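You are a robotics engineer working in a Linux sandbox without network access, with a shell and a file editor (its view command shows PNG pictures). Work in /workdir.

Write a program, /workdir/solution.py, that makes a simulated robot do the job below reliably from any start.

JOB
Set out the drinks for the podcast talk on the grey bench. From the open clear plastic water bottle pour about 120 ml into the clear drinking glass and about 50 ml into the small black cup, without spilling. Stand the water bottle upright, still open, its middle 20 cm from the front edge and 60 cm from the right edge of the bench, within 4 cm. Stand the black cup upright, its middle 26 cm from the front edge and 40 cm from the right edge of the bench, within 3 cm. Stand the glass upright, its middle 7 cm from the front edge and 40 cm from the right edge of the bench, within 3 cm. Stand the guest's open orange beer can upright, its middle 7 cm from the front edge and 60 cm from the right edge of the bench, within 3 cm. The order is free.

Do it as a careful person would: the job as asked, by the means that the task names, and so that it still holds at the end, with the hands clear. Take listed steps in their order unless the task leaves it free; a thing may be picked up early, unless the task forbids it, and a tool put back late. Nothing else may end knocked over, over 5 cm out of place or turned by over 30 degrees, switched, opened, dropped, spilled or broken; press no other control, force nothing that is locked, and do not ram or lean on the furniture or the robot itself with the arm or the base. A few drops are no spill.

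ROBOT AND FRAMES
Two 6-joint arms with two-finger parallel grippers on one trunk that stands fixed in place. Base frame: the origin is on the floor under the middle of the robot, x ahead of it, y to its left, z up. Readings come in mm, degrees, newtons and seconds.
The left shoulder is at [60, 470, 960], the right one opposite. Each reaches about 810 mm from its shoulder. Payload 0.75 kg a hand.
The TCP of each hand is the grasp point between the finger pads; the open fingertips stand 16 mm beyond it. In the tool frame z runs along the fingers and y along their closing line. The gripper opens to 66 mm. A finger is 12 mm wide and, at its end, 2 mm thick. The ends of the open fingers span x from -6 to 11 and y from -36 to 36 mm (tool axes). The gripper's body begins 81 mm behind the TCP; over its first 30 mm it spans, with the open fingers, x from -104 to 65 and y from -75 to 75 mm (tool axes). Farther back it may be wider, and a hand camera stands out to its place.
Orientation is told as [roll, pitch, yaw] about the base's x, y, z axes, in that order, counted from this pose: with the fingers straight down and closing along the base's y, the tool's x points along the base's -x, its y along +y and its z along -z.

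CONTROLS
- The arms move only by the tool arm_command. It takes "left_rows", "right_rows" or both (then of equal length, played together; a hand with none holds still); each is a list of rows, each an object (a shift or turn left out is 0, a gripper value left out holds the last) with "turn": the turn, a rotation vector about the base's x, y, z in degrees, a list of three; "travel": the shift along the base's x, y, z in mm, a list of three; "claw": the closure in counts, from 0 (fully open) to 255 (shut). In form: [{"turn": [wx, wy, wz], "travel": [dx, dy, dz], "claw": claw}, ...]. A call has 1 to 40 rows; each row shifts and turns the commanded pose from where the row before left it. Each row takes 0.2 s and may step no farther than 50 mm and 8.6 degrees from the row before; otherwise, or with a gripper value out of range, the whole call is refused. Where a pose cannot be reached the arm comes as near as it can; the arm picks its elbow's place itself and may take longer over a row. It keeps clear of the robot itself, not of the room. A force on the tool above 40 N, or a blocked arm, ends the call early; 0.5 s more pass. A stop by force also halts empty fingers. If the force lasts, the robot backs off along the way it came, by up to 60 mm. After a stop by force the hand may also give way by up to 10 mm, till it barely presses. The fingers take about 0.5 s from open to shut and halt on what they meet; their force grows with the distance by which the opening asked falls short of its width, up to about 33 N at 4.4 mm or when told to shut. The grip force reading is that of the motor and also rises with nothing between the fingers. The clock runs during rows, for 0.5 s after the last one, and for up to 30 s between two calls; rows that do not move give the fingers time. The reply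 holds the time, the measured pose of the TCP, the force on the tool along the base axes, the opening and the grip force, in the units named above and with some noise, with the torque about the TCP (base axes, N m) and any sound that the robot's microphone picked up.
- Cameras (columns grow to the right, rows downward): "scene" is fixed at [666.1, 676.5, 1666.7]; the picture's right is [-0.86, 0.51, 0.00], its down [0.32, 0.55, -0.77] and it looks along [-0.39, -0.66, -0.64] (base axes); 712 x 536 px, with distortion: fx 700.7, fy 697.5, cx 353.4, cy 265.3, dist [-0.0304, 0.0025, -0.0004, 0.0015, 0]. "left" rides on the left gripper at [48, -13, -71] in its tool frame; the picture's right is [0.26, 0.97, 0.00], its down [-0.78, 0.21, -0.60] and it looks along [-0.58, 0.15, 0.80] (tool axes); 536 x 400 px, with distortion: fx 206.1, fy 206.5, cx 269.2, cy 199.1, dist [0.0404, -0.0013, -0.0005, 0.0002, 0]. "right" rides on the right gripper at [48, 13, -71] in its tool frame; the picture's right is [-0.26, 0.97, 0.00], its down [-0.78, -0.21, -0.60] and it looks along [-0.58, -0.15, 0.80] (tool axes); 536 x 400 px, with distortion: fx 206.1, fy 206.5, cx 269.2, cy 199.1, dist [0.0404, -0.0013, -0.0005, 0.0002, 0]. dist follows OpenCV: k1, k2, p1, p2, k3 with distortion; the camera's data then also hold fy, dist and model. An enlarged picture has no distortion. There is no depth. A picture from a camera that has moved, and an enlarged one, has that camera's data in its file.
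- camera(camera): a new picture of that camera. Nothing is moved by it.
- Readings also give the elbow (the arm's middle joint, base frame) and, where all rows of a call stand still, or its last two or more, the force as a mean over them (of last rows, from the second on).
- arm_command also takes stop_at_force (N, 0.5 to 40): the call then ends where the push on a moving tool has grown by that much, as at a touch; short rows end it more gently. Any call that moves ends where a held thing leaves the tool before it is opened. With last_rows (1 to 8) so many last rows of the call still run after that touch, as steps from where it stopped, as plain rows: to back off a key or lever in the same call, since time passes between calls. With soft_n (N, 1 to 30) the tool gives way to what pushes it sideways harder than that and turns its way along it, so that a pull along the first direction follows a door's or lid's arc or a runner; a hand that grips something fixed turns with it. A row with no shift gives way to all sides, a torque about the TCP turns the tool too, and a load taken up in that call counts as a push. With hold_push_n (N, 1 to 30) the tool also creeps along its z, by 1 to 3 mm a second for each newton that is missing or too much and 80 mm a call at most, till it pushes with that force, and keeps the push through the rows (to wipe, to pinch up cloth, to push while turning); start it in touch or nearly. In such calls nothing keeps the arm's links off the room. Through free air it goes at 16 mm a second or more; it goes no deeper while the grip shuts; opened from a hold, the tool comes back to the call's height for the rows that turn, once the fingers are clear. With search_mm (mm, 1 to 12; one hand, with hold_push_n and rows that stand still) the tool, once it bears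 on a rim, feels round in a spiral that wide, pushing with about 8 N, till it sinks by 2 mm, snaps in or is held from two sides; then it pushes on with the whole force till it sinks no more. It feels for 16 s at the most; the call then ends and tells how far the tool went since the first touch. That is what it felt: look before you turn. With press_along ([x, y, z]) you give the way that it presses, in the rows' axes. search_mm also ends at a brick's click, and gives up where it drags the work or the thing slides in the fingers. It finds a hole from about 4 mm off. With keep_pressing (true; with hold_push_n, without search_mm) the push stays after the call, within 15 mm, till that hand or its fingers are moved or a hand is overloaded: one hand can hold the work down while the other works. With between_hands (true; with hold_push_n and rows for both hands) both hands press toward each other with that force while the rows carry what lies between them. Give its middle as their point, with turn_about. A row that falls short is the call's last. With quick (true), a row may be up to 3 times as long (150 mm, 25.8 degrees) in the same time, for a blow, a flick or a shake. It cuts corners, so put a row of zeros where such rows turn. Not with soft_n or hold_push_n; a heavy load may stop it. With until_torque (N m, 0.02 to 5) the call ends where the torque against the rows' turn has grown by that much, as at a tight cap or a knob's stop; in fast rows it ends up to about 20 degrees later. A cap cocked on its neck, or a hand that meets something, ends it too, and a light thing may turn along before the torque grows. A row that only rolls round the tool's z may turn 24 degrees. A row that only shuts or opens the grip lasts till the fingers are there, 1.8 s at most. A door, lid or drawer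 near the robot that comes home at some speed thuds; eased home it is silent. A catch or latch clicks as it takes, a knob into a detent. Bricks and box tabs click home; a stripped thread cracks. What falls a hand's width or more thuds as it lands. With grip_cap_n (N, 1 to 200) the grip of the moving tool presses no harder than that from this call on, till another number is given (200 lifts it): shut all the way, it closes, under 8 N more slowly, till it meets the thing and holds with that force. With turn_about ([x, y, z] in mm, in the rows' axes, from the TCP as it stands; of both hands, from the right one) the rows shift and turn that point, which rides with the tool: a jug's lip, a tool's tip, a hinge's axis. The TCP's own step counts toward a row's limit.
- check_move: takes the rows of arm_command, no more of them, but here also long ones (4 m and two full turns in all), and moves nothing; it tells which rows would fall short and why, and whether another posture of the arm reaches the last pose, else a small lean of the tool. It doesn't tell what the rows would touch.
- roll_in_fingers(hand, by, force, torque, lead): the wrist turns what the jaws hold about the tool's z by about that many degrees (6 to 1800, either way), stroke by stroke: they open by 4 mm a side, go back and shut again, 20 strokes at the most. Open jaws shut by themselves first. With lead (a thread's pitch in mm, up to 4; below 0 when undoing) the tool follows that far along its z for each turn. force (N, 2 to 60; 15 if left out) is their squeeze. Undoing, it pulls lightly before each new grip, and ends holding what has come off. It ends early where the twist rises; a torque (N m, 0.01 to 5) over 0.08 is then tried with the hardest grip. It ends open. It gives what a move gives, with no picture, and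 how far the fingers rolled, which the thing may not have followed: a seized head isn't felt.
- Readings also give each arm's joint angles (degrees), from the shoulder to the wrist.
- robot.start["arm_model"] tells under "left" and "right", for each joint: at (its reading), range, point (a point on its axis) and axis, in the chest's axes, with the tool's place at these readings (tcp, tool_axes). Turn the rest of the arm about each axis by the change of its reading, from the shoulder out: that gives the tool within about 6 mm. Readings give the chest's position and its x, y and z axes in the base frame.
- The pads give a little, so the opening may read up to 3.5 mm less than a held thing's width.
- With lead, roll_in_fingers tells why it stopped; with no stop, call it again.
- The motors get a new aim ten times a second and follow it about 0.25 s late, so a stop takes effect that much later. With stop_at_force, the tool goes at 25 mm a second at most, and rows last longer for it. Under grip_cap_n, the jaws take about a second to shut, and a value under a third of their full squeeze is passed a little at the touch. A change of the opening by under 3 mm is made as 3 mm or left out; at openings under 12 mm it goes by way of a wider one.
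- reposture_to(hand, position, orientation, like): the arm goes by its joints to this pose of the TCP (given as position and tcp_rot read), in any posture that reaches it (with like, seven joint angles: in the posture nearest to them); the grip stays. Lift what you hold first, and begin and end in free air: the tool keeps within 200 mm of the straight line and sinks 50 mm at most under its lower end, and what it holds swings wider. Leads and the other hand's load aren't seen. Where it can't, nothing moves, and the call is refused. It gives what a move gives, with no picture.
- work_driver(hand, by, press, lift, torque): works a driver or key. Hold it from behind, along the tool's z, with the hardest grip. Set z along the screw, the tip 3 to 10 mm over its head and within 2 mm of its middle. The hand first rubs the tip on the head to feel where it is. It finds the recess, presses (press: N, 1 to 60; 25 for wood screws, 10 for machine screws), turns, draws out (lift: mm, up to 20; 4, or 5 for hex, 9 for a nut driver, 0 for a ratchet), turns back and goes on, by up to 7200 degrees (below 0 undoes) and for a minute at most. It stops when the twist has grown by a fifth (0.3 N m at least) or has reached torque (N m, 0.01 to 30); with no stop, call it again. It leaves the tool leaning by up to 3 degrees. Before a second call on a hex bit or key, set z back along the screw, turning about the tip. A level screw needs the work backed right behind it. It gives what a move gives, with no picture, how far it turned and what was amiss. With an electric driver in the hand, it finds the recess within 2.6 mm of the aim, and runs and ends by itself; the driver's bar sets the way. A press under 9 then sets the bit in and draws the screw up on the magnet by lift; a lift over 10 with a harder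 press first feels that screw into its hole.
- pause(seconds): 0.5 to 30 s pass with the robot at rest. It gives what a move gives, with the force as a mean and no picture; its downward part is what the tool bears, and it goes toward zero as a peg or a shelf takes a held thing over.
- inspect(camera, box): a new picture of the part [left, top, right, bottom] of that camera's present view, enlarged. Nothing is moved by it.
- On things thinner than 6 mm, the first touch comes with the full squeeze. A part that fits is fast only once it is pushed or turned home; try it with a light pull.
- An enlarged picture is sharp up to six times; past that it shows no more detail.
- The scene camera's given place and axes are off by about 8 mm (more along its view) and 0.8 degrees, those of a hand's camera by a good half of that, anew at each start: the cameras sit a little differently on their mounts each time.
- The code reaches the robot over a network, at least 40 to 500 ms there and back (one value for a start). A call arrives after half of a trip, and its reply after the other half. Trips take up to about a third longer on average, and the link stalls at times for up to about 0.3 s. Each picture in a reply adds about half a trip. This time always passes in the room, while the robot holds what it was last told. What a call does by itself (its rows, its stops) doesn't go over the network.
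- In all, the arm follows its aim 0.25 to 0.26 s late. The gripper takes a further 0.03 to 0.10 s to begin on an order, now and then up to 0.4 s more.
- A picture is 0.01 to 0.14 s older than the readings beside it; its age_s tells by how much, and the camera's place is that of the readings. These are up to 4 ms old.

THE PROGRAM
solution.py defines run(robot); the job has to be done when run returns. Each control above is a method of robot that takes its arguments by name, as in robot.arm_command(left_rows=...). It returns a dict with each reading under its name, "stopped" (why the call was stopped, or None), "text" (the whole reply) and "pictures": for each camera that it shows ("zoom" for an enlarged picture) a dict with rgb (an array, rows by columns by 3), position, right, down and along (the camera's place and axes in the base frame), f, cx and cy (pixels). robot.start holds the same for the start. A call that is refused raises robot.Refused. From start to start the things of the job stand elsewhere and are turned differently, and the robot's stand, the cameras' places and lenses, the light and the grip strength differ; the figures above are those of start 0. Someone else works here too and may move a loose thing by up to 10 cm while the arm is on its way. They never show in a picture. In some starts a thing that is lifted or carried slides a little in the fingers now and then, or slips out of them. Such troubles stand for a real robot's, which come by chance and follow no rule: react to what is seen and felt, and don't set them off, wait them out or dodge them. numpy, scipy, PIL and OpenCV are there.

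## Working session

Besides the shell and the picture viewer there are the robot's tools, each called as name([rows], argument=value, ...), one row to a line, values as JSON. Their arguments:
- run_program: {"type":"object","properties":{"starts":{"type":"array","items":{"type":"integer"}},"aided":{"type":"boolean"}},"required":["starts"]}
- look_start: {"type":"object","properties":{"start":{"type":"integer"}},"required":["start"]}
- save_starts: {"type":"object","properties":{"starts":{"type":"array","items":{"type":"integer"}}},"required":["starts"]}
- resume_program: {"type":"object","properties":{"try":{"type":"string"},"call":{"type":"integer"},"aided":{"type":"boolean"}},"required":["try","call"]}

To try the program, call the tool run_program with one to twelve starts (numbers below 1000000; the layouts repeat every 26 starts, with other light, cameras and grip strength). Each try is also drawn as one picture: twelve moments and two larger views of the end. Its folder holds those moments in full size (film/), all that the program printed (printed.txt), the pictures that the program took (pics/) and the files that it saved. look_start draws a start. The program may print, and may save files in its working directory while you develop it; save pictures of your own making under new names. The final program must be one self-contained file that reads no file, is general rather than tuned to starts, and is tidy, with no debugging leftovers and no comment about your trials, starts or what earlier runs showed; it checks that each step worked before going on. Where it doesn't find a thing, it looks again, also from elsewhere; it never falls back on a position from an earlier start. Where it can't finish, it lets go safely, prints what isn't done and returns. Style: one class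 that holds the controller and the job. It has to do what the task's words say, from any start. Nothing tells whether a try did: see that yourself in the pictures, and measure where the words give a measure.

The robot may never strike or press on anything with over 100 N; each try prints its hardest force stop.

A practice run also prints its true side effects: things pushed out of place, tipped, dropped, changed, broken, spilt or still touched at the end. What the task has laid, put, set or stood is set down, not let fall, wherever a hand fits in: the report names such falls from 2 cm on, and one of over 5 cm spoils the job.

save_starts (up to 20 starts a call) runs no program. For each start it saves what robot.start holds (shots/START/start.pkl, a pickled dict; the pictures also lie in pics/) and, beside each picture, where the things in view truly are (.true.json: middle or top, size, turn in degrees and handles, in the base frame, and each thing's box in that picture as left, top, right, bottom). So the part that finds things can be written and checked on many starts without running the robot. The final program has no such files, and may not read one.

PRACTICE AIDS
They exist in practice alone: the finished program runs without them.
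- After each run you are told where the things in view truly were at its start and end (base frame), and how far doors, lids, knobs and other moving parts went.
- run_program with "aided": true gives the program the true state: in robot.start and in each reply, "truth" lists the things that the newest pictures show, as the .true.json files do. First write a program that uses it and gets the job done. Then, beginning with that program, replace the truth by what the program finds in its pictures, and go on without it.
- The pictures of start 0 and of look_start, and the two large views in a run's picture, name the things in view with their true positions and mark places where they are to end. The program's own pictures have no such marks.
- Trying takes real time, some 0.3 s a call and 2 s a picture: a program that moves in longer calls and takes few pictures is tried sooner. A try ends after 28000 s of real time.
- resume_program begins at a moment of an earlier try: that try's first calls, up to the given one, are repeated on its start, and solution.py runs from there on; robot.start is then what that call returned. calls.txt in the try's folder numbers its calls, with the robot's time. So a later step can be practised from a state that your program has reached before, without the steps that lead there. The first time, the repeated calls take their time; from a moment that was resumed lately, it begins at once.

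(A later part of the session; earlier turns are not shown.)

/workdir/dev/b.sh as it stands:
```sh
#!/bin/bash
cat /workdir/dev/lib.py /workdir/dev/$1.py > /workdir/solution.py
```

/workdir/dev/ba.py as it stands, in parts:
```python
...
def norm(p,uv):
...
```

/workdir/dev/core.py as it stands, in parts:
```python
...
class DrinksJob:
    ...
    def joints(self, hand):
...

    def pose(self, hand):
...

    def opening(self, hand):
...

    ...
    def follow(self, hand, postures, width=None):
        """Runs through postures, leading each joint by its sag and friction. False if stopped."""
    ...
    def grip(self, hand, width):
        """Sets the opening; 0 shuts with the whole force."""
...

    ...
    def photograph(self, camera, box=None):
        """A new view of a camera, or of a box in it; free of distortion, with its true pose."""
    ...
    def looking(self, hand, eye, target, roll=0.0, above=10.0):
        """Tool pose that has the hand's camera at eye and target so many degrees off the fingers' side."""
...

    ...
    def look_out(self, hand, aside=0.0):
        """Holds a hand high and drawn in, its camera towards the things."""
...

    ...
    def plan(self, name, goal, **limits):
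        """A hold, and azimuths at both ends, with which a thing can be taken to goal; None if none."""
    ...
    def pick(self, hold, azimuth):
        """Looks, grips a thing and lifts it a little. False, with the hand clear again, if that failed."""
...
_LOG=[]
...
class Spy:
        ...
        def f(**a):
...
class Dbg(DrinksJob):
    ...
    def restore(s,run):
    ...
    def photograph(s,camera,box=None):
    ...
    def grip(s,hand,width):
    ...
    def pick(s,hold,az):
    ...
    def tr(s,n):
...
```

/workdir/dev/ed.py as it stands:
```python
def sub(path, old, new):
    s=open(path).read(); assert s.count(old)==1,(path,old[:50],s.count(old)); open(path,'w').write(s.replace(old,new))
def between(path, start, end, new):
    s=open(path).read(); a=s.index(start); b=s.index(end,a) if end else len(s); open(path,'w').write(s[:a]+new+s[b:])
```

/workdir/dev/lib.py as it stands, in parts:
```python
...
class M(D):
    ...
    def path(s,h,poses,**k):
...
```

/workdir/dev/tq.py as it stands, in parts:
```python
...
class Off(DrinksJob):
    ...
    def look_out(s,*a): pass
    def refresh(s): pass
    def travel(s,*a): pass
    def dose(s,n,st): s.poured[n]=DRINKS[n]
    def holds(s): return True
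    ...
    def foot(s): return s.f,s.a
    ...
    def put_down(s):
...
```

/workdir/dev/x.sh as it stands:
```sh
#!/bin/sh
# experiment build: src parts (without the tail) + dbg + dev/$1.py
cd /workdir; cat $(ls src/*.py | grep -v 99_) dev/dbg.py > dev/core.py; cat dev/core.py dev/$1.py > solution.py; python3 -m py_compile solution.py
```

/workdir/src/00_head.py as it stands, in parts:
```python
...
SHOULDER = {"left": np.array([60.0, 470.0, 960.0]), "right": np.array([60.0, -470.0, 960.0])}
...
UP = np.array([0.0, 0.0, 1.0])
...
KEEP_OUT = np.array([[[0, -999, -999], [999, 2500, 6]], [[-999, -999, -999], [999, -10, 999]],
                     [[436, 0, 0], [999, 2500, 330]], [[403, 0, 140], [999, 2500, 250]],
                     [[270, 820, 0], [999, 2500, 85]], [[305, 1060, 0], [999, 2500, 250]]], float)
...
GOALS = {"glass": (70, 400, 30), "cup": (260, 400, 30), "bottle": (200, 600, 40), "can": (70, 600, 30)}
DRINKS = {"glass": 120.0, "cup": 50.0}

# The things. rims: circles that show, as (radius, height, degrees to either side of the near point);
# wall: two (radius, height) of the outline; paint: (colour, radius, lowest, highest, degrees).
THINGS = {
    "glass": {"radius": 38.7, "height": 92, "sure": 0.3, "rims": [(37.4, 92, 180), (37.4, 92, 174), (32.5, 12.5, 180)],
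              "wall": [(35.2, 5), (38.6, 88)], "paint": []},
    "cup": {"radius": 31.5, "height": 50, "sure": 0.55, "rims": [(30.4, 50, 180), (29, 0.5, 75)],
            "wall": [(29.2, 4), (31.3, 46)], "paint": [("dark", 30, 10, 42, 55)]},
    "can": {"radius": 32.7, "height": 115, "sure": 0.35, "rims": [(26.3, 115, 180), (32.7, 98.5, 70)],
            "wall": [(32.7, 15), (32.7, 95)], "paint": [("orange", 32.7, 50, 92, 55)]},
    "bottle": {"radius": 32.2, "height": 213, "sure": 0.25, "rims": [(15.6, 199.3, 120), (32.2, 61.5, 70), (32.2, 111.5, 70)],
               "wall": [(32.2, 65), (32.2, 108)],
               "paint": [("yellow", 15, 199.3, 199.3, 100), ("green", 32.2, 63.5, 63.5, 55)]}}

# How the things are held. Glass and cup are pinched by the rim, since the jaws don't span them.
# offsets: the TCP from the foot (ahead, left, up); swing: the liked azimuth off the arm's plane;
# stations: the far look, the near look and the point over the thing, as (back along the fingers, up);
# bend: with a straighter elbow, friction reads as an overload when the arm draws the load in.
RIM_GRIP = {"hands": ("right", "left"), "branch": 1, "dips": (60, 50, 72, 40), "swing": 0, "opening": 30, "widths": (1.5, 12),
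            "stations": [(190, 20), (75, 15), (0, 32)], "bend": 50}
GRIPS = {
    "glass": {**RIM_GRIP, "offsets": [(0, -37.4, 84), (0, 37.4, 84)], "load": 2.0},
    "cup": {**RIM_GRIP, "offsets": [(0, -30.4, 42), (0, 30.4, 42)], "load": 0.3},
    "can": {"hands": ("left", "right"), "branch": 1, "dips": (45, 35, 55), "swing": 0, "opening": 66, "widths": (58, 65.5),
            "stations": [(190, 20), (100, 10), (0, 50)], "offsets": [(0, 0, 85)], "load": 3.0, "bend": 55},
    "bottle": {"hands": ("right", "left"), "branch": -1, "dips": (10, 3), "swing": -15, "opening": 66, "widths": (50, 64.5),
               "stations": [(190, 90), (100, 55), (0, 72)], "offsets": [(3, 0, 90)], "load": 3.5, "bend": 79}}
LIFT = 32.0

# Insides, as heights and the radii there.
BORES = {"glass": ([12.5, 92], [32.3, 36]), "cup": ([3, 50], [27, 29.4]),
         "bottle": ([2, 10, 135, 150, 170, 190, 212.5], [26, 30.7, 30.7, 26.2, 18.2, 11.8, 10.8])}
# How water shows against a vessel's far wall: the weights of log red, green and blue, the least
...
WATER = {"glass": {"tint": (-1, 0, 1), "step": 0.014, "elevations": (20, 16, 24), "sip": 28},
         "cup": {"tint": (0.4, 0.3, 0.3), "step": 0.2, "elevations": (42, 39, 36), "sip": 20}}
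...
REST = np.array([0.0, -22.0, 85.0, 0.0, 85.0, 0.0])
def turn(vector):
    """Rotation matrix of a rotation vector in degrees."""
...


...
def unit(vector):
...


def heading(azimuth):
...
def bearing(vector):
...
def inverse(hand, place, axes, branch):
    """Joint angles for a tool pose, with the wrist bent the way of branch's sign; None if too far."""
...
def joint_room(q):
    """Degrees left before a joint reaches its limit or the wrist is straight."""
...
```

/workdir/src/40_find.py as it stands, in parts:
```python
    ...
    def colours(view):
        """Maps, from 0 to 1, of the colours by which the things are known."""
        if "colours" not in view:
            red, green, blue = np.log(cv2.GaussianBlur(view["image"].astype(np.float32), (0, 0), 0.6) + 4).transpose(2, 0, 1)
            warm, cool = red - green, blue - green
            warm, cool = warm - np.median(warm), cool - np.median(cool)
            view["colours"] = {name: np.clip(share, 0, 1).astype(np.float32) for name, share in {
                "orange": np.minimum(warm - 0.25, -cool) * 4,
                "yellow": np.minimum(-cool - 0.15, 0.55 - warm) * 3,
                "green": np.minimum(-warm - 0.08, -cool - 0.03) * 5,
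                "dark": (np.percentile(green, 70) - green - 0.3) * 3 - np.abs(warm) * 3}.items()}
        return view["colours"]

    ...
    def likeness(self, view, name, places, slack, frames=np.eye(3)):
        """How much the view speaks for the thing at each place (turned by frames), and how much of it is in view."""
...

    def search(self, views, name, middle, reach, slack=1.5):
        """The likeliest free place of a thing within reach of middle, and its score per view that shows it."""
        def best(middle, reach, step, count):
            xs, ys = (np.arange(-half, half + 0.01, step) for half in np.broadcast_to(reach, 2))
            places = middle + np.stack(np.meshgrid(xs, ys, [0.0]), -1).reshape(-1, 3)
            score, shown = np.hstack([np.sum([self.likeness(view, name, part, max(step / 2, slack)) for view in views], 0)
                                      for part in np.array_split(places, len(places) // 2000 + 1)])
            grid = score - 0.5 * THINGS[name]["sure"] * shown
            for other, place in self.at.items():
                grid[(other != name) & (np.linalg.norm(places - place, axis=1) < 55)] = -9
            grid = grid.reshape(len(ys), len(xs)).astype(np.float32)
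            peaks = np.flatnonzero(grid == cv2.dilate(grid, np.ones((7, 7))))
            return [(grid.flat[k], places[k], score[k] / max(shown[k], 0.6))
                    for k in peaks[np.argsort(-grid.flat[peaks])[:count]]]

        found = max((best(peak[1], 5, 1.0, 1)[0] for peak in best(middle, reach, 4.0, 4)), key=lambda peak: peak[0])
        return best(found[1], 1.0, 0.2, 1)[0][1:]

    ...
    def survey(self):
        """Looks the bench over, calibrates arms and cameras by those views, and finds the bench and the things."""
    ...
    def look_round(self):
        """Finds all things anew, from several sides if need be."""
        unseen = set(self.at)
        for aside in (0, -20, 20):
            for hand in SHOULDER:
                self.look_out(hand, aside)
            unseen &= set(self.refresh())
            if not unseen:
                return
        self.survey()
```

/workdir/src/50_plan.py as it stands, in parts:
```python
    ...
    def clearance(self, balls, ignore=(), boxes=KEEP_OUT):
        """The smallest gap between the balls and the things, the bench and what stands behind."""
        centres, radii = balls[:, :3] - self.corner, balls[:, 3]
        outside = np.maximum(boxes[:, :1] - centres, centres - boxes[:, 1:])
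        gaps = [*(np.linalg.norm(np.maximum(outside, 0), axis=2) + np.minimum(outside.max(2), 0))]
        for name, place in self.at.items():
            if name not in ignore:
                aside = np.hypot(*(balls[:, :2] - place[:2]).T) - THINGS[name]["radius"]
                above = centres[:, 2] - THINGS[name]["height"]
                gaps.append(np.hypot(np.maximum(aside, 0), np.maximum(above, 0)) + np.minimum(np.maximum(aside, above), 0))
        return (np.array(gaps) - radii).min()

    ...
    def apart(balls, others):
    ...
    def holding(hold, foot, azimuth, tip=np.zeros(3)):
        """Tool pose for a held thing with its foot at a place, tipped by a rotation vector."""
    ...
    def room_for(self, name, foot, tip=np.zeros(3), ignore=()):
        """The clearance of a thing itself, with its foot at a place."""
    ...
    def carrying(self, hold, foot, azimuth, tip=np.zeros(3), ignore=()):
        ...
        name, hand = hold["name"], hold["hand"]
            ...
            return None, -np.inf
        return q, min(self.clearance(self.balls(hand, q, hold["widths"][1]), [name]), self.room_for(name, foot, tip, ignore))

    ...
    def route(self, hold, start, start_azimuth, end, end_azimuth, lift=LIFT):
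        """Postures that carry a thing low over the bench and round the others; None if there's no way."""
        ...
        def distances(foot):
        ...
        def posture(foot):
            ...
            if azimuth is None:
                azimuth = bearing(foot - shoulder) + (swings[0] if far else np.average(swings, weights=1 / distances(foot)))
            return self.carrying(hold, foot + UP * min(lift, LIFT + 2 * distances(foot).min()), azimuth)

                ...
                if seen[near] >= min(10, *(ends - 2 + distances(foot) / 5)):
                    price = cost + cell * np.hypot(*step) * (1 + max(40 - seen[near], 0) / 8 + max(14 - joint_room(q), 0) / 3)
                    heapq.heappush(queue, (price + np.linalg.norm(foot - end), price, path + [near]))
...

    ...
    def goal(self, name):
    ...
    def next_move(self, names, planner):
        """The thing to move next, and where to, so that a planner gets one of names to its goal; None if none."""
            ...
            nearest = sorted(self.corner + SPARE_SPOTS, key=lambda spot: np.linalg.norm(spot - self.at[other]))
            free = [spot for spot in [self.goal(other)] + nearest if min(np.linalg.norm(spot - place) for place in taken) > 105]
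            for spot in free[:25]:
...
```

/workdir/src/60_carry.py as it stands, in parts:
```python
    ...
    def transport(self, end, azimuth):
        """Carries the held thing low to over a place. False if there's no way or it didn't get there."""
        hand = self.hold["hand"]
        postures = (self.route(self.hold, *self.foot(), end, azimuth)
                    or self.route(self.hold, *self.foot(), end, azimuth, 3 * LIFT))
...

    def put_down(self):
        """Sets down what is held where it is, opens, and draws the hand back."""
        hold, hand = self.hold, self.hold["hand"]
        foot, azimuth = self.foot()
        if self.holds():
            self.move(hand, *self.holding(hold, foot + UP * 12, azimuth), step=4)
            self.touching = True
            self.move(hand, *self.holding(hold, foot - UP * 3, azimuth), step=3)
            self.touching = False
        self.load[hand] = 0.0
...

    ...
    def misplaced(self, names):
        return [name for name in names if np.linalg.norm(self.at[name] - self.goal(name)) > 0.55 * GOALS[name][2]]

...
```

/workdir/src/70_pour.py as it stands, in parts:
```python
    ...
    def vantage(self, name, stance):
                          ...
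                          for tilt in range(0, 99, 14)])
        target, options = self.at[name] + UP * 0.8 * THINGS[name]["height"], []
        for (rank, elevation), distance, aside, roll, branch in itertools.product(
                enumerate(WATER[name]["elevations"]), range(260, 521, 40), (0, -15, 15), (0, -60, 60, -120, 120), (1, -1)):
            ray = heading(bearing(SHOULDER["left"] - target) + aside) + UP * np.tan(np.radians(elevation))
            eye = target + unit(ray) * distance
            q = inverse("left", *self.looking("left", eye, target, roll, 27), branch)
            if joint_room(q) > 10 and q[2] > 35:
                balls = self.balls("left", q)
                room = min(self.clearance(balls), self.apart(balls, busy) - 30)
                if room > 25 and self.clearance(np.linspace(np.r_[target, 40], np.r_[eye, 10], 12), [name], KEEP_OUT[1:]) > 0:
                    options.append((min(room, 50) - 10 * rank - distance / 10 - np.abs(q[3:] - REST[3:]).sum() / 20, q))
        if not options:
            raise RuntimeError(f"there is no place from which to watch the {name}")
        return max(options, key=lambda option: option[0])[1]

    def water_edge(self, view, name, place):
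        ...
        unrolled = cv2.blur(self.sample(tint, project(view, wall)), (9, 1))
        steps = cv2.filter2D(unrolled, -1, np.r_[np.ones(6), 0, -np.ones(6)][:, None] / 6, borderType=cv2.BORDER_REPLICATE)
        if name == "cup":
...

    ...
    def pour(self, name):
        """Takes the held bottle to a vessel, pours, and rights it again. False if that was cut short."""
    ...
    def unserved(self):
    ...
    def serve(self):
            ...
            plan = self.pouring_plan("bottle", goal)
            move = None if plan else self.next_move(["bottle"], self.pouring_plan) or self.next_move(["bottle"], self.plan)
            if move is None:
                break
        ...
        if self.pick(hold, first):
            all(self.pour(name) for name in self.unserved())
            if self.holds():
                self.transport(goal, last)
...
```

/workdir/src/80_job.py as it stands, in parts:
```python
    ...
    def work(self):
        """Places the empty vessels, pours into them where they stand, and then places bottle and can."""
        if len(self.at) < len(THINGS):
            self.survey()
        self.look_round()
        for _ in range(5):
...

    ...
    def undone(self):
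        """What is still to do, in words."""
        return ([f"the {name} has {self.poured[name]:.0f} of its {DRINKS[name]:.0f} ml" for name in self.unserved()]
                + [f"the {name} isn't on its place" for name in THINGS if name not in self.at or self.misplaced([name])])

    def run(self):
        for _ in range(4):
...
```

```bash
cd /workdir && python3 - <<'E'
import sys; sys.path.insert(0,'dev')
from ed import *
P='src/00_head.py'
between(P,'THINGS = {','# How the things are held.','''THINGS = {
    "glass": {"radius": 38.7, "height": 92, "sure": 0.3, "wall": [(35.2, 5), (38.6, 88)],
              "rims": [(37.4, 92, 180), (37.4, 92, 174), (32.5, 12.5, 180)], "paint": []},
    "cup": {"radius": 31.5, "height": 50, "sure": 0.55, "wall": [(29.2, 4), (31.3, 46)],
            "rims": [(30.4, 50, 180), (29, 0.5, 75)], "paint": [("dark", 30, 10, 42, 55)]},
    "can": {"radius": 32.7, "height": 115, "sure": 0.35, "wall": [(32.7, 15), (32.7, 95)],
            "rims": [(26.3, 115, 180), (32.7, 98.5, 70)], "paint": [("orange", 32.7, 50, 92, 55)]},
    "bottle": {"radius": 32.2, "height": 213, "sure": 0.25, "wall": [(32.2, 65), (32.2, 108)],
               "rims": [(15.6, 199.3, 120), (32.2, 61.5, 70), (32.2, 111.5, 70)],
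               "paint": [("yellow", 15, 199.3, 199.3, 100), ("green", 32.2, 63.5, 63.5, 55)]}}

''')
sub(P,'''# The things. rims: circles that show, as (radius, height, degrees to either side of the near point);
# wall: two (radius, height) of the outline; paint: (colour, radius, lowest, highest, degrees).''','''# The things. sure: the likeness that counts as seen; wall: two (radius, height) of the outline;
# rims: circles that show, as (radius, height, degrees to either side of the near point);
# paint: coloured patches, as (colour, radius, lowest, highest, degrees to either side).''')
between(P,'# How the things are held.','LIFT = ','''# How the things are held. Glass and cup are pinched by the rim, since the jaws don't span them.
# branch: the way the wrist bends; dips: of the fingers; swing: the liked azimuth off the arm's plane;
# opening: of the jaws on the way in; widths: what they may read on the thing; load: its weight in N;
# offsets: the TCP from the foot (ahead, left, up);
# stations: the far look, the near look and the point over the thing, as (back along the fingers, up);
# bend: with a straighter elbow, friction reads as an overload when the arm draws the load in.
RIM_GRIP = {"hands": ("right", "left"), "branch": 1, "dips": (60, 50, 72, 40), "swing": 0,
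            "opening": 30, "widths": (1.5, 12), "stations": [(190, 20), (75, 15), (0, 32)], "bend": 50}
GRIPS = {
    "glass": {**RIM_GRIP, "load": 2.0, "offsets": [(0, -37.4, 84), (0, 37.4, 84)]},
    "cup": {**RIM_GRIP, "load": 0.3, "offsets": [(0, -30.4, 42), (0, 30.4, 42)]},
    "can": {"hands": ("left", "right"), "branch": 1, "dips": (45, 35, 55), "swing": 0,
            "opening": 66, "widths": (58, 65.5), "load": 3.0, "offsets": [(0, 0, 85)],
            "stations": [(190, 20), (100, 10), (0, 50)], "bend": 55},
    "bottle": {"hands": ("right", "left"), "branch": -1, "dips": (10, 3), "swing": -15,
               "opening": 66, "widths": (50, 64.5), "load": 3.5, "offsets": [(3, 0, 90)],
               "stations": [(190, 90), (100, 55), (0, 72)], "bend": 79}}
''')
P='src/40_find.py'
sub(P,'''            red, green, blue = np.log(cv2.GaussianBlur(view["image"].astype(np.float32), (0, 0), 0.6) + 4).transpose(2, 0, 1)
''','''            image = cv2.GaussianBlur(view["image"].astype(np.float32), (0, 0), 0.6)
            red, green, blue = np.log(image + 4).transpose(2, 0, 1)
''')
sub(P,'''            score, shown = np.hstack([np.sum([self.likeness(view, name, part, max(step / 2, slack)) for view in views], 0)
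                                      for part in np.array_split(places, len(places) // 2000 + 1)])''','''            score, shown = np.hstack([
                np.sum([self.likeness(view, name, part, max(step / 2, 1.5)) for view in views], 0)
                for part in np.array_split(places, len(places) // 2000 + 1)])''')
sub(P,'def search(self, views, name, middle, reach, slack=1.5):','def search(self, views, name, middle, reach):')
P='src/50_plan.py'
sub(P,'''                gaps.append(np.hypot(np.maximum(aside, 0), np.maximum(above, 0)) + np.minimum(np.maximum(aside, above), 0))''','''                gaps.append(np.hypot(aside.clip(0), above.clip(0)) + np.minimum(np.maximum(aside, above), 0))''')
sub(P,'''        return q, min(self.clearance(self.balls(hand, q, hold["widths"][1]), [name]), self.room_for(name, foot, tip, ignore))''','''        arm = self.balls(hand, q, hold["widths"][1])
        return q, min(self.clearance(arm, [name]), self.room_for(name, foot, tip, ignore))''')
sub(P,'''                azimuth = bearing(foot - shoulder) + (swings[0] if far else np.average(swings, weights=1 / distances(foot)))''','''                swing = swings[0] if far else np.average(swings, weights=1 / distances(foot))
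                azimuth = bearing(foot - shoulder) + swing''')
sub(P,'''                    price = cost + cell * np.hypot(*step) * (1 + max(40 - seen[near], 0) / 8 + max(14 - joint_room(q), 0) / 3)''','''                    tightness = max(40 - seen[near], 0) / 8 + max(14 - joint_room(q), 0) / 3
                    price = cost + cell * np.hypot(*step) * (1 + tightness)''')
sub(P,'''            free = [spot for spot in [self.goal(other)] + nearest if min(np.linalg.norm(spot - place) for place in taken) > 105]''','''            free = [spot for spot in [self.goal(other)] + nearest if np.linalg.norm(spot - taken, axis=1).min() > 105]''')
P='src/60_carry.py'
between(P,'''        hand = self.hold["hand"]
        postures = (self.route''','    def put_down(self','''        hold, hand = self.hold, self.hold["hand"]
        postures = self.route(hold, *self.foot(), end, azimuth) or self.route(hold, *self.foot(), end, azimuth, 3 * LIFT)
        if postures is None or not self.follow(hand, postures) or not self.holds():
            return False
        return self.move(hand, *self.holding(hold, end + UP * LIFT, azimuth), step=8, within=3) and self.holds()

''')
sub(P,'''        postures = self.route(hold, *self.foot(), end, azimuth) or self.route(hold, *self.foot(), end, azimuth, 3 * LIFT)
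''','''        ends = *self.foot(), end, azimuth
        postures = self.route(hold, *ends) or self.route(hold, *ends, lift=3 * LIFT)
''')
sub(P,'''        return [name for name in names if np.linalg.norm(self.at[name] - self.goal(name)) > 0.55 * GOALS[name][2]]''','''        """Those that stand too far from their goals. A filled vessel is left alone for as long as it may be."""
        return [name for name in names if np.linalg.norm(self.at[name] - self.goal(name))
                > (0.75 if self.poured.get(name) else 0.55) * GOALS[name][2]]''')
P='src/70_pour.py'
between(P,'''        target, options = self.at[name] + UP * 0.8''','        if not options:','''        target, options = self.at[name] + UP * 0.8 * THINGS[name]["height"], []
        for (rank, elevation), distance, aside, roll, branch in itertools.product(
                enumerate(WATER[name]["elevations"]), range(260, 521, 40),
                (0, -15, 15), (0, -60, 60, -120, 120), (1, -1)):
            ray = heading(bearing(SHOULDER["left"] - target) + aside) + UP * np.tan(np.radians(elevation))
            eye = target + unit(ray) * distance
            q = inverse("left", *self.looking("left", eye, target, roll, 27), branch)
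            if joint_room(q) > 10 and q[2] > 35:
                balls, sightline = self.balls("left", q), np.linspace(np.r_[target, 40], np.r_[eye, 10], 12)
                room = min(self.clearance(balls), self.apart(balls, busy) - 30)
                if room > 25 and self.clearance(sightline, [name], KEEP_OUT[1:]) > 0:
                    strain = np.abs(q[3:] - REST[3:]).sum()
                    options.append((min(room, 50) - 10 * rank - distance / 10 - strain / 20, q))
''')
sub(P,'''        steps = cv2.filter2D(unrolled, -1, np.r_[np.ones(6), 0, -np.ones(6)][:, None] / 6, borderType=cv2.BORDER_REPLICATE)''','''        kernel = np.r_[np.ones(6), 0, -np.ones(6)][:, None] / 6
        steps = cv2.filter2D(unrolled, -1, kernel, borderType=cv2.BORDER_REPLICATE)''')
sub(P,'''            move = None if plan else self.next_move(["bottle"], self.pouring_plan) or self.next_move(["bottle"], self.plan)
            if move is None:''','''            if plan:
                break
            move = self.next_move(["bottle"], self.pouring_plan) or self.next_move(["bottle"], self.plan)
            if move is None:''')
sub(P,'''            all(self.pour(name) for name in self.unserved())
''','''            for name in self.unserved():
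                if not self.pour(name):
                    break
''')
P='src/80_job.py'
sub(P,'''        if len(self.at) < len(THINGS):
            self.survey()
''','''        self.survey()
''')
between(P,'''        return ([f"the {name} has''','    def run(self','''        astray = [name for name in THINGS if name not in self.at or self.misplaced([name])]
        return ([f"the {name} has {self.poured[name]:.0f} of its {DRINKS[name]:.0f} ml" for name in self.unserved()]
                + [f"the {name} isn't on its place" for name in astray])

''')
sub('dev/tq.py','    def refresh(s): pass','    def refresh(s): pass\n    def survey(s): pass')
E
awk 'length($0)>120{print FILENAME":"FNR": "$0}' src/*.py; sh dev/x.sh e18 && python3 dev/tq.py '[0,4,9,19]' | cut -c1-300; cat src/80_job.py
```

```text
0 [ 290. -600.] | cup r d60 s-1 0 q82 >0 q79 | gla r d60 s+1 0 q65 >0 q65 | bot r d10 s+0 -15 q55 >-55 q55 | bot r d10 s+0 -15 q91 [g 35/70 v259/20] [c -10/70 v259/42] >-15 q82 | can l d45 s+0 0 q134 >0 q90  4s
4 [ 290. -600.] | cup r d60 s-1 0 q105 >[150 490]0 q89 | gla r d60 s-1 0 q57 >0 q57 | cup r d60 s+1 -50 q66 >0 q66 | bot l d10 s+0 15 q67 >46 q67 | bot r d10 s+0 -15 q89 [g 35/70 v259/20] [c -10/70 v259/42] >-15 q82 | can l d45 s+0 0 q122 >0 q90  6s
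9 [ 390. -700.] | cup r d60 s-1 0 q94 >[150 490]0 q83 | gla r d60 s-1 0 q52 >0 q52 | cup r d60 s+1 -30 q74 >0 q59 | bot r d10 s+0 -15 q86 [g 35/70 v259/20] [c 35/75 v419/39] >-15 q37 | can l d35 s+0 20 q100 >0 q53  5s
19 [ 340. -650.] | cup r d60 s-1 0 q115 >[ 60 535]0 q97 | gla r d60 s-1 0 q76 >0 q76 | cup r d60 s+1 0 q96 >0 q68 | bot r d10 s+0 -25 q61 >-51 q61 | bot r d10 s+0 -15 q89 [g 35/70 v259/20] [c -10/70 v339/42] >-15 q81 | can l d45 s+0 0 q109 >0 q69  5s

    # ----------------------------------------------------------------- the job

    def work(self):
        """Places the empty vessels, pours into them where they stand, and then places bottle and can."""
        self.survey()
        self.look_round()
        for _ in range(5):
            if self.unserved():
                self.arrange(["cup", "glass"])
                self.serve()
        self.arrange(["bottle"])
        self.arrange(list(THINGS))

    def let_go(self):
        """Sets down whatever is held, and lifts both hands clear."""
        try:
            if self.hold is not None:
                self.put_down()
            for hand in SHOULDER if self.corner is not None else ():
                self.look_out(hand)
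        except (RuntimeError, self.robot.Refused) as trouble:
            print(f"While letting go: {trouble}.")

    def undone(self):
        """What is still to do, in words."""
        astray = [name for name in THINGS if name not in self.at or self.misplaced([name])]
        return ([f"the {name} has {self.poured[name]:.0f} of its {DRINKS[name]:.0f} ml" for name in self.unserved()]
                + [f"the {name} isn't on its place" for name in astray])

    def run(self):
        for _ in range(4):
            try:
                self.work()
                break
            except (RuntimeError, self.robot.Refused) as trouble:
                print(f"Interrupted: {trouble}.")
                self.let_go()
            if self.hold is not None:
                break
        if self.undone():
            print(f"Not done: {'; '.join(self.undone())}.")
        else:
            print(f"Done: {self.poured['glass']:.0f} ml in the glass, {self.poured['cup']:.0f} ml in the cup.")
```

```bash
cd /workdir && python3 - <<'E'
import sys; sys.path.insert(0,'dev')
from ed import *
sub('src/80_job.py','''"""Sets down whatever is held, and lifts both hands clear."""''','''"""Sets down whatever is held, and lifts both hands clear and open."""''')
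sub('src/80_job.py','''                self.look_out(hand)
''','''                self.look_out(hand)
                self.grip(hand, 66)
''')
E
cat > dev/final.sh <<'E'
#!/bin/sh
cd /workdir; cat $(ls src/*.py | grep -v 99_) dev/dbg.py > dev/core.py; cat src/*.py | cat -s > /tmp/f.py
python3 - <<'P'
import re
s=''.join(open(f).read() for f in sorted(__import__('glob').glob('/workdir/src/*.py')))
s=re.sub(r'\n\n\n+(    )',r'\n\n\1',s); open('/workdir/solution.py','w').write(s)
P
python3 -m py_compile solution.py && md5sum solution.py && wc -l solution.py
E
sh dev/final.sh
```

```text
73e46be6cfff17630380a7c3f9b98850  solution.py
1239 solution.py
```

run_program(starts=[138,140,141,142])

```text
start 138: the program ran to its end; ended at 509 s after 338 calls; force stops 0; side effects: none; picture: runs/038_start138/film.png
truly, at the start (base frame, mm): water bottle middle [601.0, -53.0, 1021.0], turned -42.0 degrees; glass middle [439.0, -184.0, 961.0], turned -141.0 degrees; mixing cup middle [315.0, -85.0, 940.0], turned 91.0 degrees; open beer can middle [380.0, 178.0, 972.0], turned 49.0 degrees; green spray bottle trigger middle [678.0, 524.0, 1105.0], turned to -0.0 degrees (shut 0.0, open 20.0); green spray bottle middle [648.0, 513.0, 1032.0], turned -160.0 degrees; hair dryer middle [667.0, 318.0, 942.0], turned -90.0 degrees; face towel middle [521.0, -426.0, 918.0], its own corners [[366.0, -267.0, 918.0], [363.0, -570.0, 921.0], [667.0, -578.0, 918.0], [669.0, -276.0, 918.0]], 100% lying open
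truly, at the end (base frame, mm): water bottle middle [490.0, 6.0, 1021.0], turned -9.0 degrees; glass middle [363.0, -199.0, 961.0], turned -135.0 degrees; mixing cup middle [553.0, -199.0, 940.0], turned 100.0 degrees; open beer can middle [360.0, -4.0, 972.0], turned 34.0 degrees; lid middle [550.0, 130.0, 921.0], turned -90.0 degrees; face towel middle [521.0, -426.0, 918.0], its own corners [[366.0, -267.0, 918.0], [363.0, -570.0, 921.0], [667.0, -578.0, 918.0], [669.0, -276.0, 918.0]], 100% lying open
truly, parts that move: green spray bottle trigger turns from 0 (shut) to 20 (open) degrees: -0 at the start, -0 to -0 on the way, -0 at the end; towel warmer door turns from 0 (shut) to 88 (open) degrees: -0 at the start, -0 to -0 on the way, -0 at the end; UV steriliser power key slides from 0 (shut) to 2 (open) mm: -0 at the start, -0 to -0 on the way, -0 at the end; UV steriliser door turns from 0 (shut) to 88 (open) degrees: -0 at the start, -0 to -0 on the way, -0 at the end; towel warmer power key slides from 0 (shut) to 2 (open) mm: -0 at the start, -0 to -0 on the way, -0 at the end; hair dryer switch slides from 0 (shut) to 12 (open) mm: 0 at the start, 0 to 0 on the way, 0 at the end; stock cabinet top drawer slides from 0 (shut) to 430 (open) mm: 0 at the start, 0 to 0 on the way, 0 at the end
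Done: 118 ml in the glass, 56 ml in the cup.

start 140: the program ran to its end; ended at 466 s after 316 calls; force stops 0; side effects: none; picture: runs/038_start140/film.png
truly, at the start (base frame, mm): water bottle middle [552.0, 12.0, 1021.0], turned 144.0 degrees; glass middle [598.0, -145.0, 961.0], turned 144.0 degrees; mixing cup middle [410.0, -163.0, 940.0], turned -173.0 degrees; open beer can middle [364.0, 99.0, 972.0], turned 64.0 degrees; green spray bottle trigger middle [678.0, 524.0, 1105.0], turned to -0.0 degrees (shut 0.0, open 20.0); green spray bottle middle [648.0, 513.0, 1032.0], turned -160.0 degrees; hair dryer middle [667.0, 318.0, 942.0], turned -90.0 degrees; face towel middle [521.0, -426.0, 918.0], its own corners [[366.0, -267.0, 918.0], [363.0, -570.0, 921.0], [667.0, -578.0, 918.0], [669.0, -276.0, 918.0]], 100% lying open
truly, at the end (base frame, mm): water bottle middle [487.0, -2.0, 1021.0], turned 166.0 degrees; glass middle [364.0, -203.0, 961.0], turned 163.0 degrees; mixing cup middle [548.0, -197.0, 940.0], turned -128.0 degrees; open beer can middle [363.0, 2.0, 972.0], turned 57.0 degrees; lid middle [550.0, 130.0, 921.0], turned -90.0 degrees; face towel middle [521.0, -426.0, 918.0], its own corners [[366.0, -267.0, 918.0], [363.0, -570.0, 921.0], [667.0, -578.0, 918.0], [669.0, -276.0, 918.0]], 100% lying open
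truly, parts that move: green spray bottle trigger turns from 0 (shut) to 20 (open) degrees: -0 at the start, -0 to -0 on the way, -0 at the end; towel warmer door turns from 0 (shut) to 88 (open) degrees: -0 at the start, -0 to -0 on the way, -0 at the end; stock cabinet top drawer slides from 0 (shut) to 430 (open) mm: 0 at the start, 0 to 0 on the way, 0 at the end; UV steriliser power key slides from 0 (shut) to 2 (open) mm: -0 at the start, -0 to -0 on the way, -0 at the end; UV steriliser door turns from 0 (shut) to 88 (open) degrees: -0 at the start, -0 to -0 on the way, -0 at the end; towel warmer power key slides from 0 (shut) to 2 (open) mm: -0 at the start, -0 to -0 on the way, -0 at the end; hair dryer switch slides from 0 (shut) to 12 (open) mm: 0 at the start, 0 to 0 on the way, 0 at the end; stock cabinet second drawer slides from 0 (shut) to 430 (open) mm: 0 at the start, 0 to 0 on the way, 0 at the end
Done: 117 ml in the glass, 46 ml in the cup.

start 141: the program ran to its end; ended at 412 s after 280 calls; force stops 0; side effects: none; picture: runs/038_start141/film.png
truly, at the start (base frame, mm): water bottle middle [469.0, -51.0, 1021.0], turned -87.0 degrees; glass middle [430.0, -143.0, 961.0], turned 98.0 degrees; mixing cup middle [322.0, -151.0, 940.0], turned -66.0 degrees; open beer can middle [421.0, 238.0, 972.0], turned -37.0 degrees; green spray bottle trigger middle [628.0, 474.0, 1105.0], turned to -0.0 degrees (shut 0.0, open 20.0); green spray bottle middle [598.0, 463.0, 1032.0], turned -160.0 degrees; foam windscreen middle [600.0, 745.0, 1126.0], turned -90.0 degrees; hair dryer middle [617.0, 268.0, 942.0], turned -90.0 degrees; cutting comb middle [615.0, 600.0, 917.0], turned 0.0 degrees; desk microphone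 middle [600.0, 745.0, 1022.0], turned -90.0 degrees; neck brush middle [700.0, 525.0, 980.0], turned -90.0 degrees; face towel middle [471.0, -476.0, 918.0], its own corners [[316.0, -317.0, 918.0], [313.0, -620.0, 921.0], [617.0, -628.0, 918.0], [619.0, -326.0, 918.0]], 100% lying open
truly, at the end (base frame, mm): water bottle middle [437.0, -50.0, 1021.0], turned -85.0 degrees; glass middle [312.0, -247.0, 961.0], turned 99.0 degrees; mixing cup middle [501.0, -252.0, 940.0], turned -87.0 degrees; open beer can middle [307.0, -60.0, 972.0], turned -68.0 degrees; lid middle [500.0, 80.0, 921.0], turned -90.0 degrees; face towel middle [471.0, -476.0, 918.0], its own corners [[316.0, -317.0, 918.0], [313.0, -620.0, 921.0], [617.0, -628.0, 918.0], [619.0, -326.0, 918.0]], 100% lying open
truly, parts that move: green spray bottle trigger turns from 0 (shut) to 20 (open) degrees: -0 at the start, -0 to -0 on the way, -0 at the end; towel warmer door turns from 0 (shut) to 88 (open) degrees: -0 at the start, -0 to -0 on the way, -0 at the end; stock cabinet top drawer slides from 0 (shut) to 430 (open) mm: 0 at the start, 0 to 0 on the way, 0 at the end; towel warmer power key slides from 0 (shut) to 2 (open) mm: -0 at the start, -0 to -0 on the way, -0 at the end; UV steriliser power key slides from 0 (shut) to 2 (open) mm: -0 at the start, -0 to -0 on the way, -0 at the end; UV steriliser door turns from 0 (shut) to 88 (open) degrees: -0 at the start, -0 to -0 on the way, -0 at the end; hair dryer switch slides from 0 (shut) to 12 (open) mm: 0 at the start, 0 to 0 on the way, 0 at the end; stock cabinet second drawer slides from 0 (shut) to 430 (open) mm: 0 at the start, 0 to 0 on the way, 0 at the end
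Done: 116 ml in the glass, 49 ml in the cup.

start 142: the program ran to its end; ended at 555 s after 297 calls; force stops 0; side effects: none; picture: runs/038_start142/film.png
truly, at the start (base frame, mm): water bottle middle [520.0, -55.0, 1021.0], turned -52.0 degrees; glass middle [617.0, -293.0, 961.0], turned 73.0 degrees; mixing cup middle [469.0, -305.0, 940.0], turned -103.0 degrees; open beer can middle [351.0, 59.0, 972.0], turned -178.0 degrees; green spray bottle trigger middle [678.0, 424.0, 1105.0], turned to -0.0 degrees (shut 0.0, open 20.0); green spray bottle middle [647.0, 413.0, 1032.0], turned -160.0 degrees; foam windscreen middle [650.0, 695.0, 1126.0], turned -90.0 degrees; face towel middle [521.0, -526.0, 918.0], its own corners [[366.0, -367.0, 918.0], [363.0, -670.0, 921.0], [667.0, -678.0, 918.0], [669.0, -376.0, 918.0]], 100% lying open; cutting comb middle [665.0, 550.0, 917.0], turned 0.0 degrees; desk microphone middle [650.0, 695.0, 1022.0], turned -90.0 degrees
truly, at the end (base frame, mm): water bottle middle [484.0, -98.0, 1021.0], turned -53.0 degrees; glass middle [358.0, -295.0, 961.0], turned 81.0 degrees; mixing cup middle [552.0, -300.0, 940.0], turned -134.0 degrees; open beer can middle [361.0, -98.0, 972.0], turned 175.0 degrees; face towel middle [521.0, -526.0, 918.0], its own corners [[366.0, -367.0, 918.0], [363.0, -670.0, 921.0], [667.0, -678.0, 918.0], [669.0, -376.0, 918.0]], 100% lying open
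truly, parts that move: green spray bottle trigger turns from 0 (shut) to 20 (open) degrees: -0 at the start, -0 to -0 on the way, -0 at the end; towel warmer door turns from 0 (shut) to 88 (open) degrees: -0 at the start, -0 to -0 on the way, -0 at the end; stock cabinet top drawer slides from 0 (shut) to 430 (open) mm: 0 at the start, 0 to 0 on the way, 0 at the end; UV steriliser door turns from 0 (shut) to 88 (open) degrees: -0 at the start, -0 to -0 on the way, -0 at the end; UV steriliser power key slides from 0 (shut) to 2 (open) mm: -0 at the start, -0 to -0 on the way, -0 at the end; hair dryer switch slides from 0 (shut) to 12 (open) mm: 0 at the start, 0 to 0 on the way, 0 at the end; stock cabinet second drawer slides from 0 (shut) to 430 (open) mm: 0 at the start, 0 to 0 on the way, 0 at the end; towel warmer power key slides from 0 (shut) to 2 (open) mm: -0 at the start, -0 to -0 on the way, -0 at the end
Done: 118 ml in the glass, 51 ml in the cup.
```

```bash
cd /workdir && cat > dev/sip.py <<'E'
import glob,re,numpy as np
from scipy.optimize import least_squares
D=[]
for f in sorted(glob.glob('/workdir/runs/0[3-9][0-9]*/log.txt')):
    if int(f.split('/')[-2][:3])<33: continue
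    L=[l for l in open(f).read().split('\n') if ' tip ' in l or l.startswith('POUR')]; seq=None; S=[]
    for l in L:
        if l.startswith('POUR'): seq=[]; S.append((l.split()[1],seq)); continue
        m=re.search(r'tip \w+ (\S+) -> (\S+) .*poured (\S+) R (\S+) brink (\S+)',l); seq.append([float(x) for x in m.groups()])
    for n,seq in S:
        rows=[]
        for a,b,c in zip(seq,seq[1:],seq[2:]):
            if abs(a[1]-3.5-b[0])<.11: rows.append((a[3],a[2],c[2]-a[2],a[1]-a[0],a[4]))
        if rows: D.append((f.split('/')[-2],n,np.array(rows)))
if __name__=='__main__':
    np.set_printoptions(suppress=True,linewidth=200,precision=1)
    def g(p,e): e=np.maximum(e,0); return p[0]*e**p[1]
    def res(p): return np.concatenate([g(p,p[2+i]-r[:,1]-r[:,0])-r[:,2] for i,(_,_,r) in enumerate(D)])
    p=least_squares(res,np.r_[.1,1.4,[r[-1,0]+r[-1,1]+25 for _,_,r in D]],loss='soft_l1').x
    print(p[0],p[1],'rms',res(p).std(),[ (e,round(g(p,e),1)) for e in range(0,90,10)])
    for i,(f,n,r) in enumerate(D):
        r=r[(r[:,2]>0)|(r[:,1]>0)]; e=p[2+i]-r[:,1]-r[:,0]
        print(f,n,'C0 %.0f'%p[2+i],' '.join('[e%.0f m%.0f g%.0f d%+.1f]'%(x,g(p,x),y,z) for x,y,z in zip(e,r[:,2],r[:,3])),'=%.0f'%(r[-1,1]+r[-1,2]) if len(r) else '')
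E
python3 dev/sip.py
```

```text
Traceback (most recent call last):
  File "/workdir/dev/sip.py", line 9, in <module>
    m=re.search(r'tip \w+ (\S+) -> (\S+) .*poured (\S+) R (\S+) brink (\S+)',l); seq.append([float(x) for x in m.groups()])
                                                                                 ^^^^^^^^^^
AttributeError: 'NoneType' object has no attribute 'append'
```

```bash
cd /workdir && sed -i 's/seq=None; S=\[\]/seq=[]; S=[]/' dev/sip.py && python3 dev/sip.py
```

```text
0.3977959129654599 1.111220333669459 rms 3.9902960366514026 [(0, np.float64(0.0)), (10, np.float64(5.1)), (20, np.float64(11.1)), (30, np.float64(17.4)), (40, np.float64(24.0)), (50, np.float64(30.7)), (60, np.float64(37.6)), (70, np.float64(44.7)), (80, np.float64(51.8))]
033_start50 glass C0 296 [e43 m26 g36 d+0.2] [e36 m22 g21 d-0.1] [e47 m29 g29 d-0.1] [e42 m26 g25 d+0.1] [e9 m5 g7 d-0.1] =118
033_start50 cup C0 182 [e13 m7 g14 d+0.2] [e32 m19 g14 d-0.1] [e32 m19 g19 d+0.2] =47
033_start56 glass C0 383 [e15 m8 g7 d-0.3] [e44 m27 g36 d+0.2] [e31 m18 g17 d-0.2] [e54 m33 g32 d+0.0] [e32 m19 g19 d+0.2] [e-3 m0 g1 d-0.5] [e8 m4 g8 d+0.1] =120
033_start56 cup C0 245 [e22 m13 g26 d+0.1] [e25 m14 g9 d+0.1] =47
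033_start67 glass C0 344 [e22 m12 g12 d+0.1] [e54 m33 g38 d+0.3] [e48 m29 g26 d+0.0] [e-11 m0 g14 d+0.2] =118
033_start67 cup C0 220 [e17 m9 g19 d+0.2] [e39 m23 g22 d+0.4] [e17 m9 g9 d+0.3] =50
034_start26 glass C0 303 [e38 m22 g27 d+0.0] [e44 m26 g45 d+0.1] [e22 m12 g11 d+0.3] [e44 m26 g26 d-0.1] [e20 m11 g9 d+0.5] =118
034_start26 cup C0 159 [e14 m8 g12 d+0.1] [e40 m24 g21 d+0.3] [e11 m6 g6 d+0.1] =47
034_start28 glass C0 343 [e50 m31 g31 d-0.1] [e50 m31 g29 d+0.3] [e45 m28 g32 d+0.0] =109
034_start28 cup C0 208 [e48 m30 g23 d+0.0] [e12 m7 g12 d+0.3] [e9 m5 g5 d+0.1] =49
034_start29 glass C0 372 [e67 m43 g37 d+0.3] [e52 m32 g32 d+0.4] [e38 m23 g27 d-0.1] [e26 m15 g16 d-0.1] [e12 m7 g2 d+0.1] [e5 m3 g5 d-0.3] =119
034_start29 cup C0 281 [e48 m30 g38 d+0.3] [e0 m0 g0 d+0.1] [e26 m15 g12 d+0.3] =50
036_start53 glass C0 202  
036_start53 glass C0 269 [e41 m24 g41 d+0.4] [e16 m8 g4 d-0.3] [e64 m40 g38 d+0.4] [e42 m25 g25 d-0.1] [e19 m10 g15 d+0.2] =123
036_start53 cup C0 144 [e1 m0 g11 d+0.2] [e12 m6 g11 d-0.2] [e32 m19 g17 d+0.2] [e17 m9 g8 d-0.1] =47
036_start57 glass C0 323 [e9 m5 g11 d+0.0] [e40 m24 g24 d+0.0] [e49 m30 g29 d+0.2] [e45 m28 g30 d-0.1] [e29 m17 g18 d+0.2] [e9 m5 g3 d+0.0] [e13 m7 g5 d+0.0] =120
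036_start57 cup C0 228 [e46 m28 g31 d+0.6] [e25 m14 g14 d+0.3] [e14 m7 g6 d+0.2] =51
036_start59 glass C0 394 [e27 m16 g5 d+0.0] [e65 m41 g44 d+0.0] [e45 m27 g30 d+0.3] [e47 m29 g28 d+0.3] [e22 m12 g12 d+0.3] =119
036_start59 cup C0 315 [e48 m29 g29 d+0.1] [e19 m10 g11 d-0.1] [e15 m8 g7 d+0.1] =47
037_start58 glass C0 265 [e6 m3 g8 d+0.3] [e47 m29 g36 d+0.2] [e38 m23 g23 d+0.1] [e55 m34 g33 d+0.4] [e11 m6 g4 d-0.4] [e28 m16 g16 d+0.1] =120
037_start58 cup C0 159 [e22 m13 g15 d+0.1] [e32 m19 g19 d+0.2] [e17 m9 g8 d-0.1] [e15 m8 g8 d+0.2] =50
037_start59 glass C0 359 [e54 m34 g38 d+0.2] [e37 m22 g24 d+0.0] [e52 m32 g32 d+0.4] [e28 m16 g15 d+0.1] [e2 m1 g0 d-0.7] [e19 m11 g10 d+0.1] =119
037_start59 cup C0 261 [e28 m16 g16 d-0.1] [e39 m23 g22 d+0.3] [e17 m9 g10 d+0.1] =48
037_start61 glass C0 375 [e7 m4 g15 d-0.3] [e37 m22 g25 d+0.4] [e48 m30 g30 d+0.4] [e43 m26 g26 d-0.1] [e35 m21 g17 d+0.3] [e5 m3 g2 d-0.3] [e0 m0 g0 d-0.5] [e7 m4 g2 d-0.1] =117
037_start61 cup C0 251 [e36 m22 g23 d-0.1] [e31 m18 g18 d+0.1] [e14 m8 g8 d+0.1] =49
037_start71 glass C0 356 [e38 m23 g30 d-0.2] [e48 m29 g29 d+0.5] [e43 m26 g23 d-0.2] [e56 m35 g35 d+0.3] =117
037_start71 cup C0 235 [e25 m14 g17 d-0.3] [e31 m18 g17 d-0.1] [e19 m10 g11 d-0.1] [e20 m11 g8 d+0.4] =53/workdir/dev/sip.py:17: RuntimeWarning: divide by zero encountered in power
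  def g(p,e): e=np.maximum(e,0); return p[0]*e**p[1]
```

```bash
cd /workdir && cat > dev/e19.py <<'E'
NAME='cup'
def body(d):
    d.restore('037_start58'); d.tag='x'
    hold,first,last=d.plan(NAME,d.goal(NAME)); print(hold['hand'],first,d.pick(hold,first)); hand=hold['hand']
    foot,az=d.foot(); d.move(hand,*d.holding(d.hold,foot+UP*60,az),step=6)
    foot=d.corner+[230,200,130]; az=bearing(foot-SHOULDER[hand]); d.move(hand,*d.holding(d.hold,foot,az),step=8)
    q=d.joints(hand); d.follow(hand,[q+np.array([0,0,0,0,0,-k*5]) for k in range(1,31)]); print(d.joints(hand))
    q=d.joints(hand); d.follow(hand,[q+np.array([0,0,0,0,-k*1.5,0]) for k in range(1,36)]); print(d.joints(hand))
    p,R=d.pose(hand); d.move(hand,p,turn(np.cross(R[:,2],UP)*1)@R); d.robot.pause(seconds=8); d.photograph('scene'); d.photograph(hand); print(d.opening(hand)); d.tr(NAME); print(_LOG[-1])
E
sh dev/x.sh e19; tail -2 runs/037_start58/calls.txt | cut -c1-200
```

```text
303 461.4 s inspect
304 461.6 s inspect
```

resume_program(try="037_start58", call=304, aided=true)

```text
start 58: the program ran to its end; ended at 500 s after 20 calls; force stops 0; side effects: gel cup tipped; spilled 49 ml, which were soaked up; gel cup is still touched; picture: runs/039_start58/film.png
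truly, at the start (base frame, mm): water bottle middle [572.0, -99.0, 1021.0], turned 20.0 degrees; glass middle [551.0, -244.0, 961.0], turned -179.0 degrees; mixing cup middle [418.0, -251.0, 940.0], turned -95.0 degrees; open beer can middle [342.0, 142.0, 972.0], turned -87.0 degrees; green spray bottle trigger middle [628.0, 474.0, 1105.0], turned to -0.0 degrees (shut 0.0, open 20.0); green spray bottle middle [598.0, 463.0, 1032.0], turned -160.0 degrees; face towel middle [471.0, -476.0, 918.0], its own corners [[316.0, -317.0, 918.0], [313.0, -620.0, 921.0], [617.0, -628.0, 918.0], [619.0, -326.0, 918.0]], 100% lying open; foam windscreen middle [600.0, 745.0, 1126.0], turned -90.0 degrees; hair dryer middle [617.0, 268.0, 942.0], turned -90.0 degrees; cutting comb middle [615.0, 600.0, 917.0], turned 0.0 degrees; neck brush middle [700.0, 525.0, 980.0], turned -90.0 degrees; desk microphone middle [600.0, 745.0, 1022.0], turned -90.0 degrees; hair dryer switch middle [612.0, 227.0, 968.0], slid to 0.0 (shut 0.0, open 12.0)
truly, at the end (base frame, mm): water bottle middle [435.0, -51.0, 1021.0], turned 31.0 degrees; glass middle [308.0, -245.0, 961.0], turned -143.0 degrees; mixing cup middle [579.0, -522.0, 1230.0], turned 97.0 degrees; open beer can middle [312.0, -50.0, 972.0], turned -101.0 degrees; towel warmer door middle [691.0, -445.0, 1062.0], turned to -0.0 degrees (shut 0.0, open 88.0); face towel middle [471.0, -476.0, 918.0], its own corners [[316.0, -317.0, 918.0], [313.0, -620.0, 921.0], [617.0, -628.0, 918.0], [619.0, -326.0, 918.0]], 100% lying open; towel warmer middle [810.0, -445.0, 1035.0], turned -90.0 degrees; lid middle [500.0, 80.0, 921.0], turned -90.0 degrees; hair dryer middle [617.0, 268.0, 942.0], turned -90.0 degrees
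truly, parts that move: green spray bottle trigger turns from 0 (shut) to 20 (open) degrees: -0 at the start, -0 to -0 on the way, -0 at the end; hair dryer switch slides from 0 (shut) to 12 (open) mm: 0 at the start, 0 to 0 on the way, 0 at the end; towel warmer door turns from 0 (shut) to 88 (open) degrees: -0 at the start, -0 to -0 on the way, -0 at the end; towel warmer power key slides from 0 (shut) to 2 (open) mm: -0 at the start, -0 to -0 on the way, -0 at the end; UV steriliser power key slides from 0 (shut) to 2 (open) mm: -0 at the start, -0 to -0 on the way, -0 at the end; UV steriliser door turns from 0 (shut) to 88 (open) degrees: -0 at the start, -0 to -0 on the way, -0 at the end; stock cabinet top drawer slides from 0 (shut) to 430 (open) mm: 0 at the start, 0 to 0 on the way, 0 at the end; stock cabinet second drawer slides from 0 (shut) to 430 (open) mm: 0 at the start, 0 to 0 on the way, 0 at the end
right 26.928976206740266 True
[  -2.5   -9.7  100.5    3.5   59.  -156.9]
[  -2.7   -9.7  100.6    1.7    6.1 -155.4]

    p,R=d.pose(hand); d.move(hand,p,turn(np.cross(R[:,2],UP)*1)@R); d.robot.pause(seconds=8); d.photograph('scene'); d.photograph(hand); print(d.opening(hand)); d.tr(NAME); print(_LOG[-1])
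                      ~~~~~~^^^^^^^^^^^^^^^^^^^^^^^^^^^^^^^^^^^^^^
  File "solution.py", line 1275, in move
    n=s.robot.n; r=super().move(hand,place,axes,*a,**k); p,R=s.pose(hand)
                   ~~~~~~~~~~~~^^^^^^^^^^^^^^^^^^^^^^^^
  File "solution.py", line 304, in move
    raise RuntimeError(f"the {hand} arm can't reach {np.round(place)}")
RuntimeError: the right arm can't reach [ 566. -493. 1237.]
```

```bash
cd /workdir && sed -i "s/^NAME='cup'/NAME='glass'/; s/    p,R=d.pose(hand); d.move(hand,p,turn(np.cross(R\[:,2\],UP)\*1)@R); /    /" dev/e19.py && sh dev/x.sh e19
```

```text
(no output)
```

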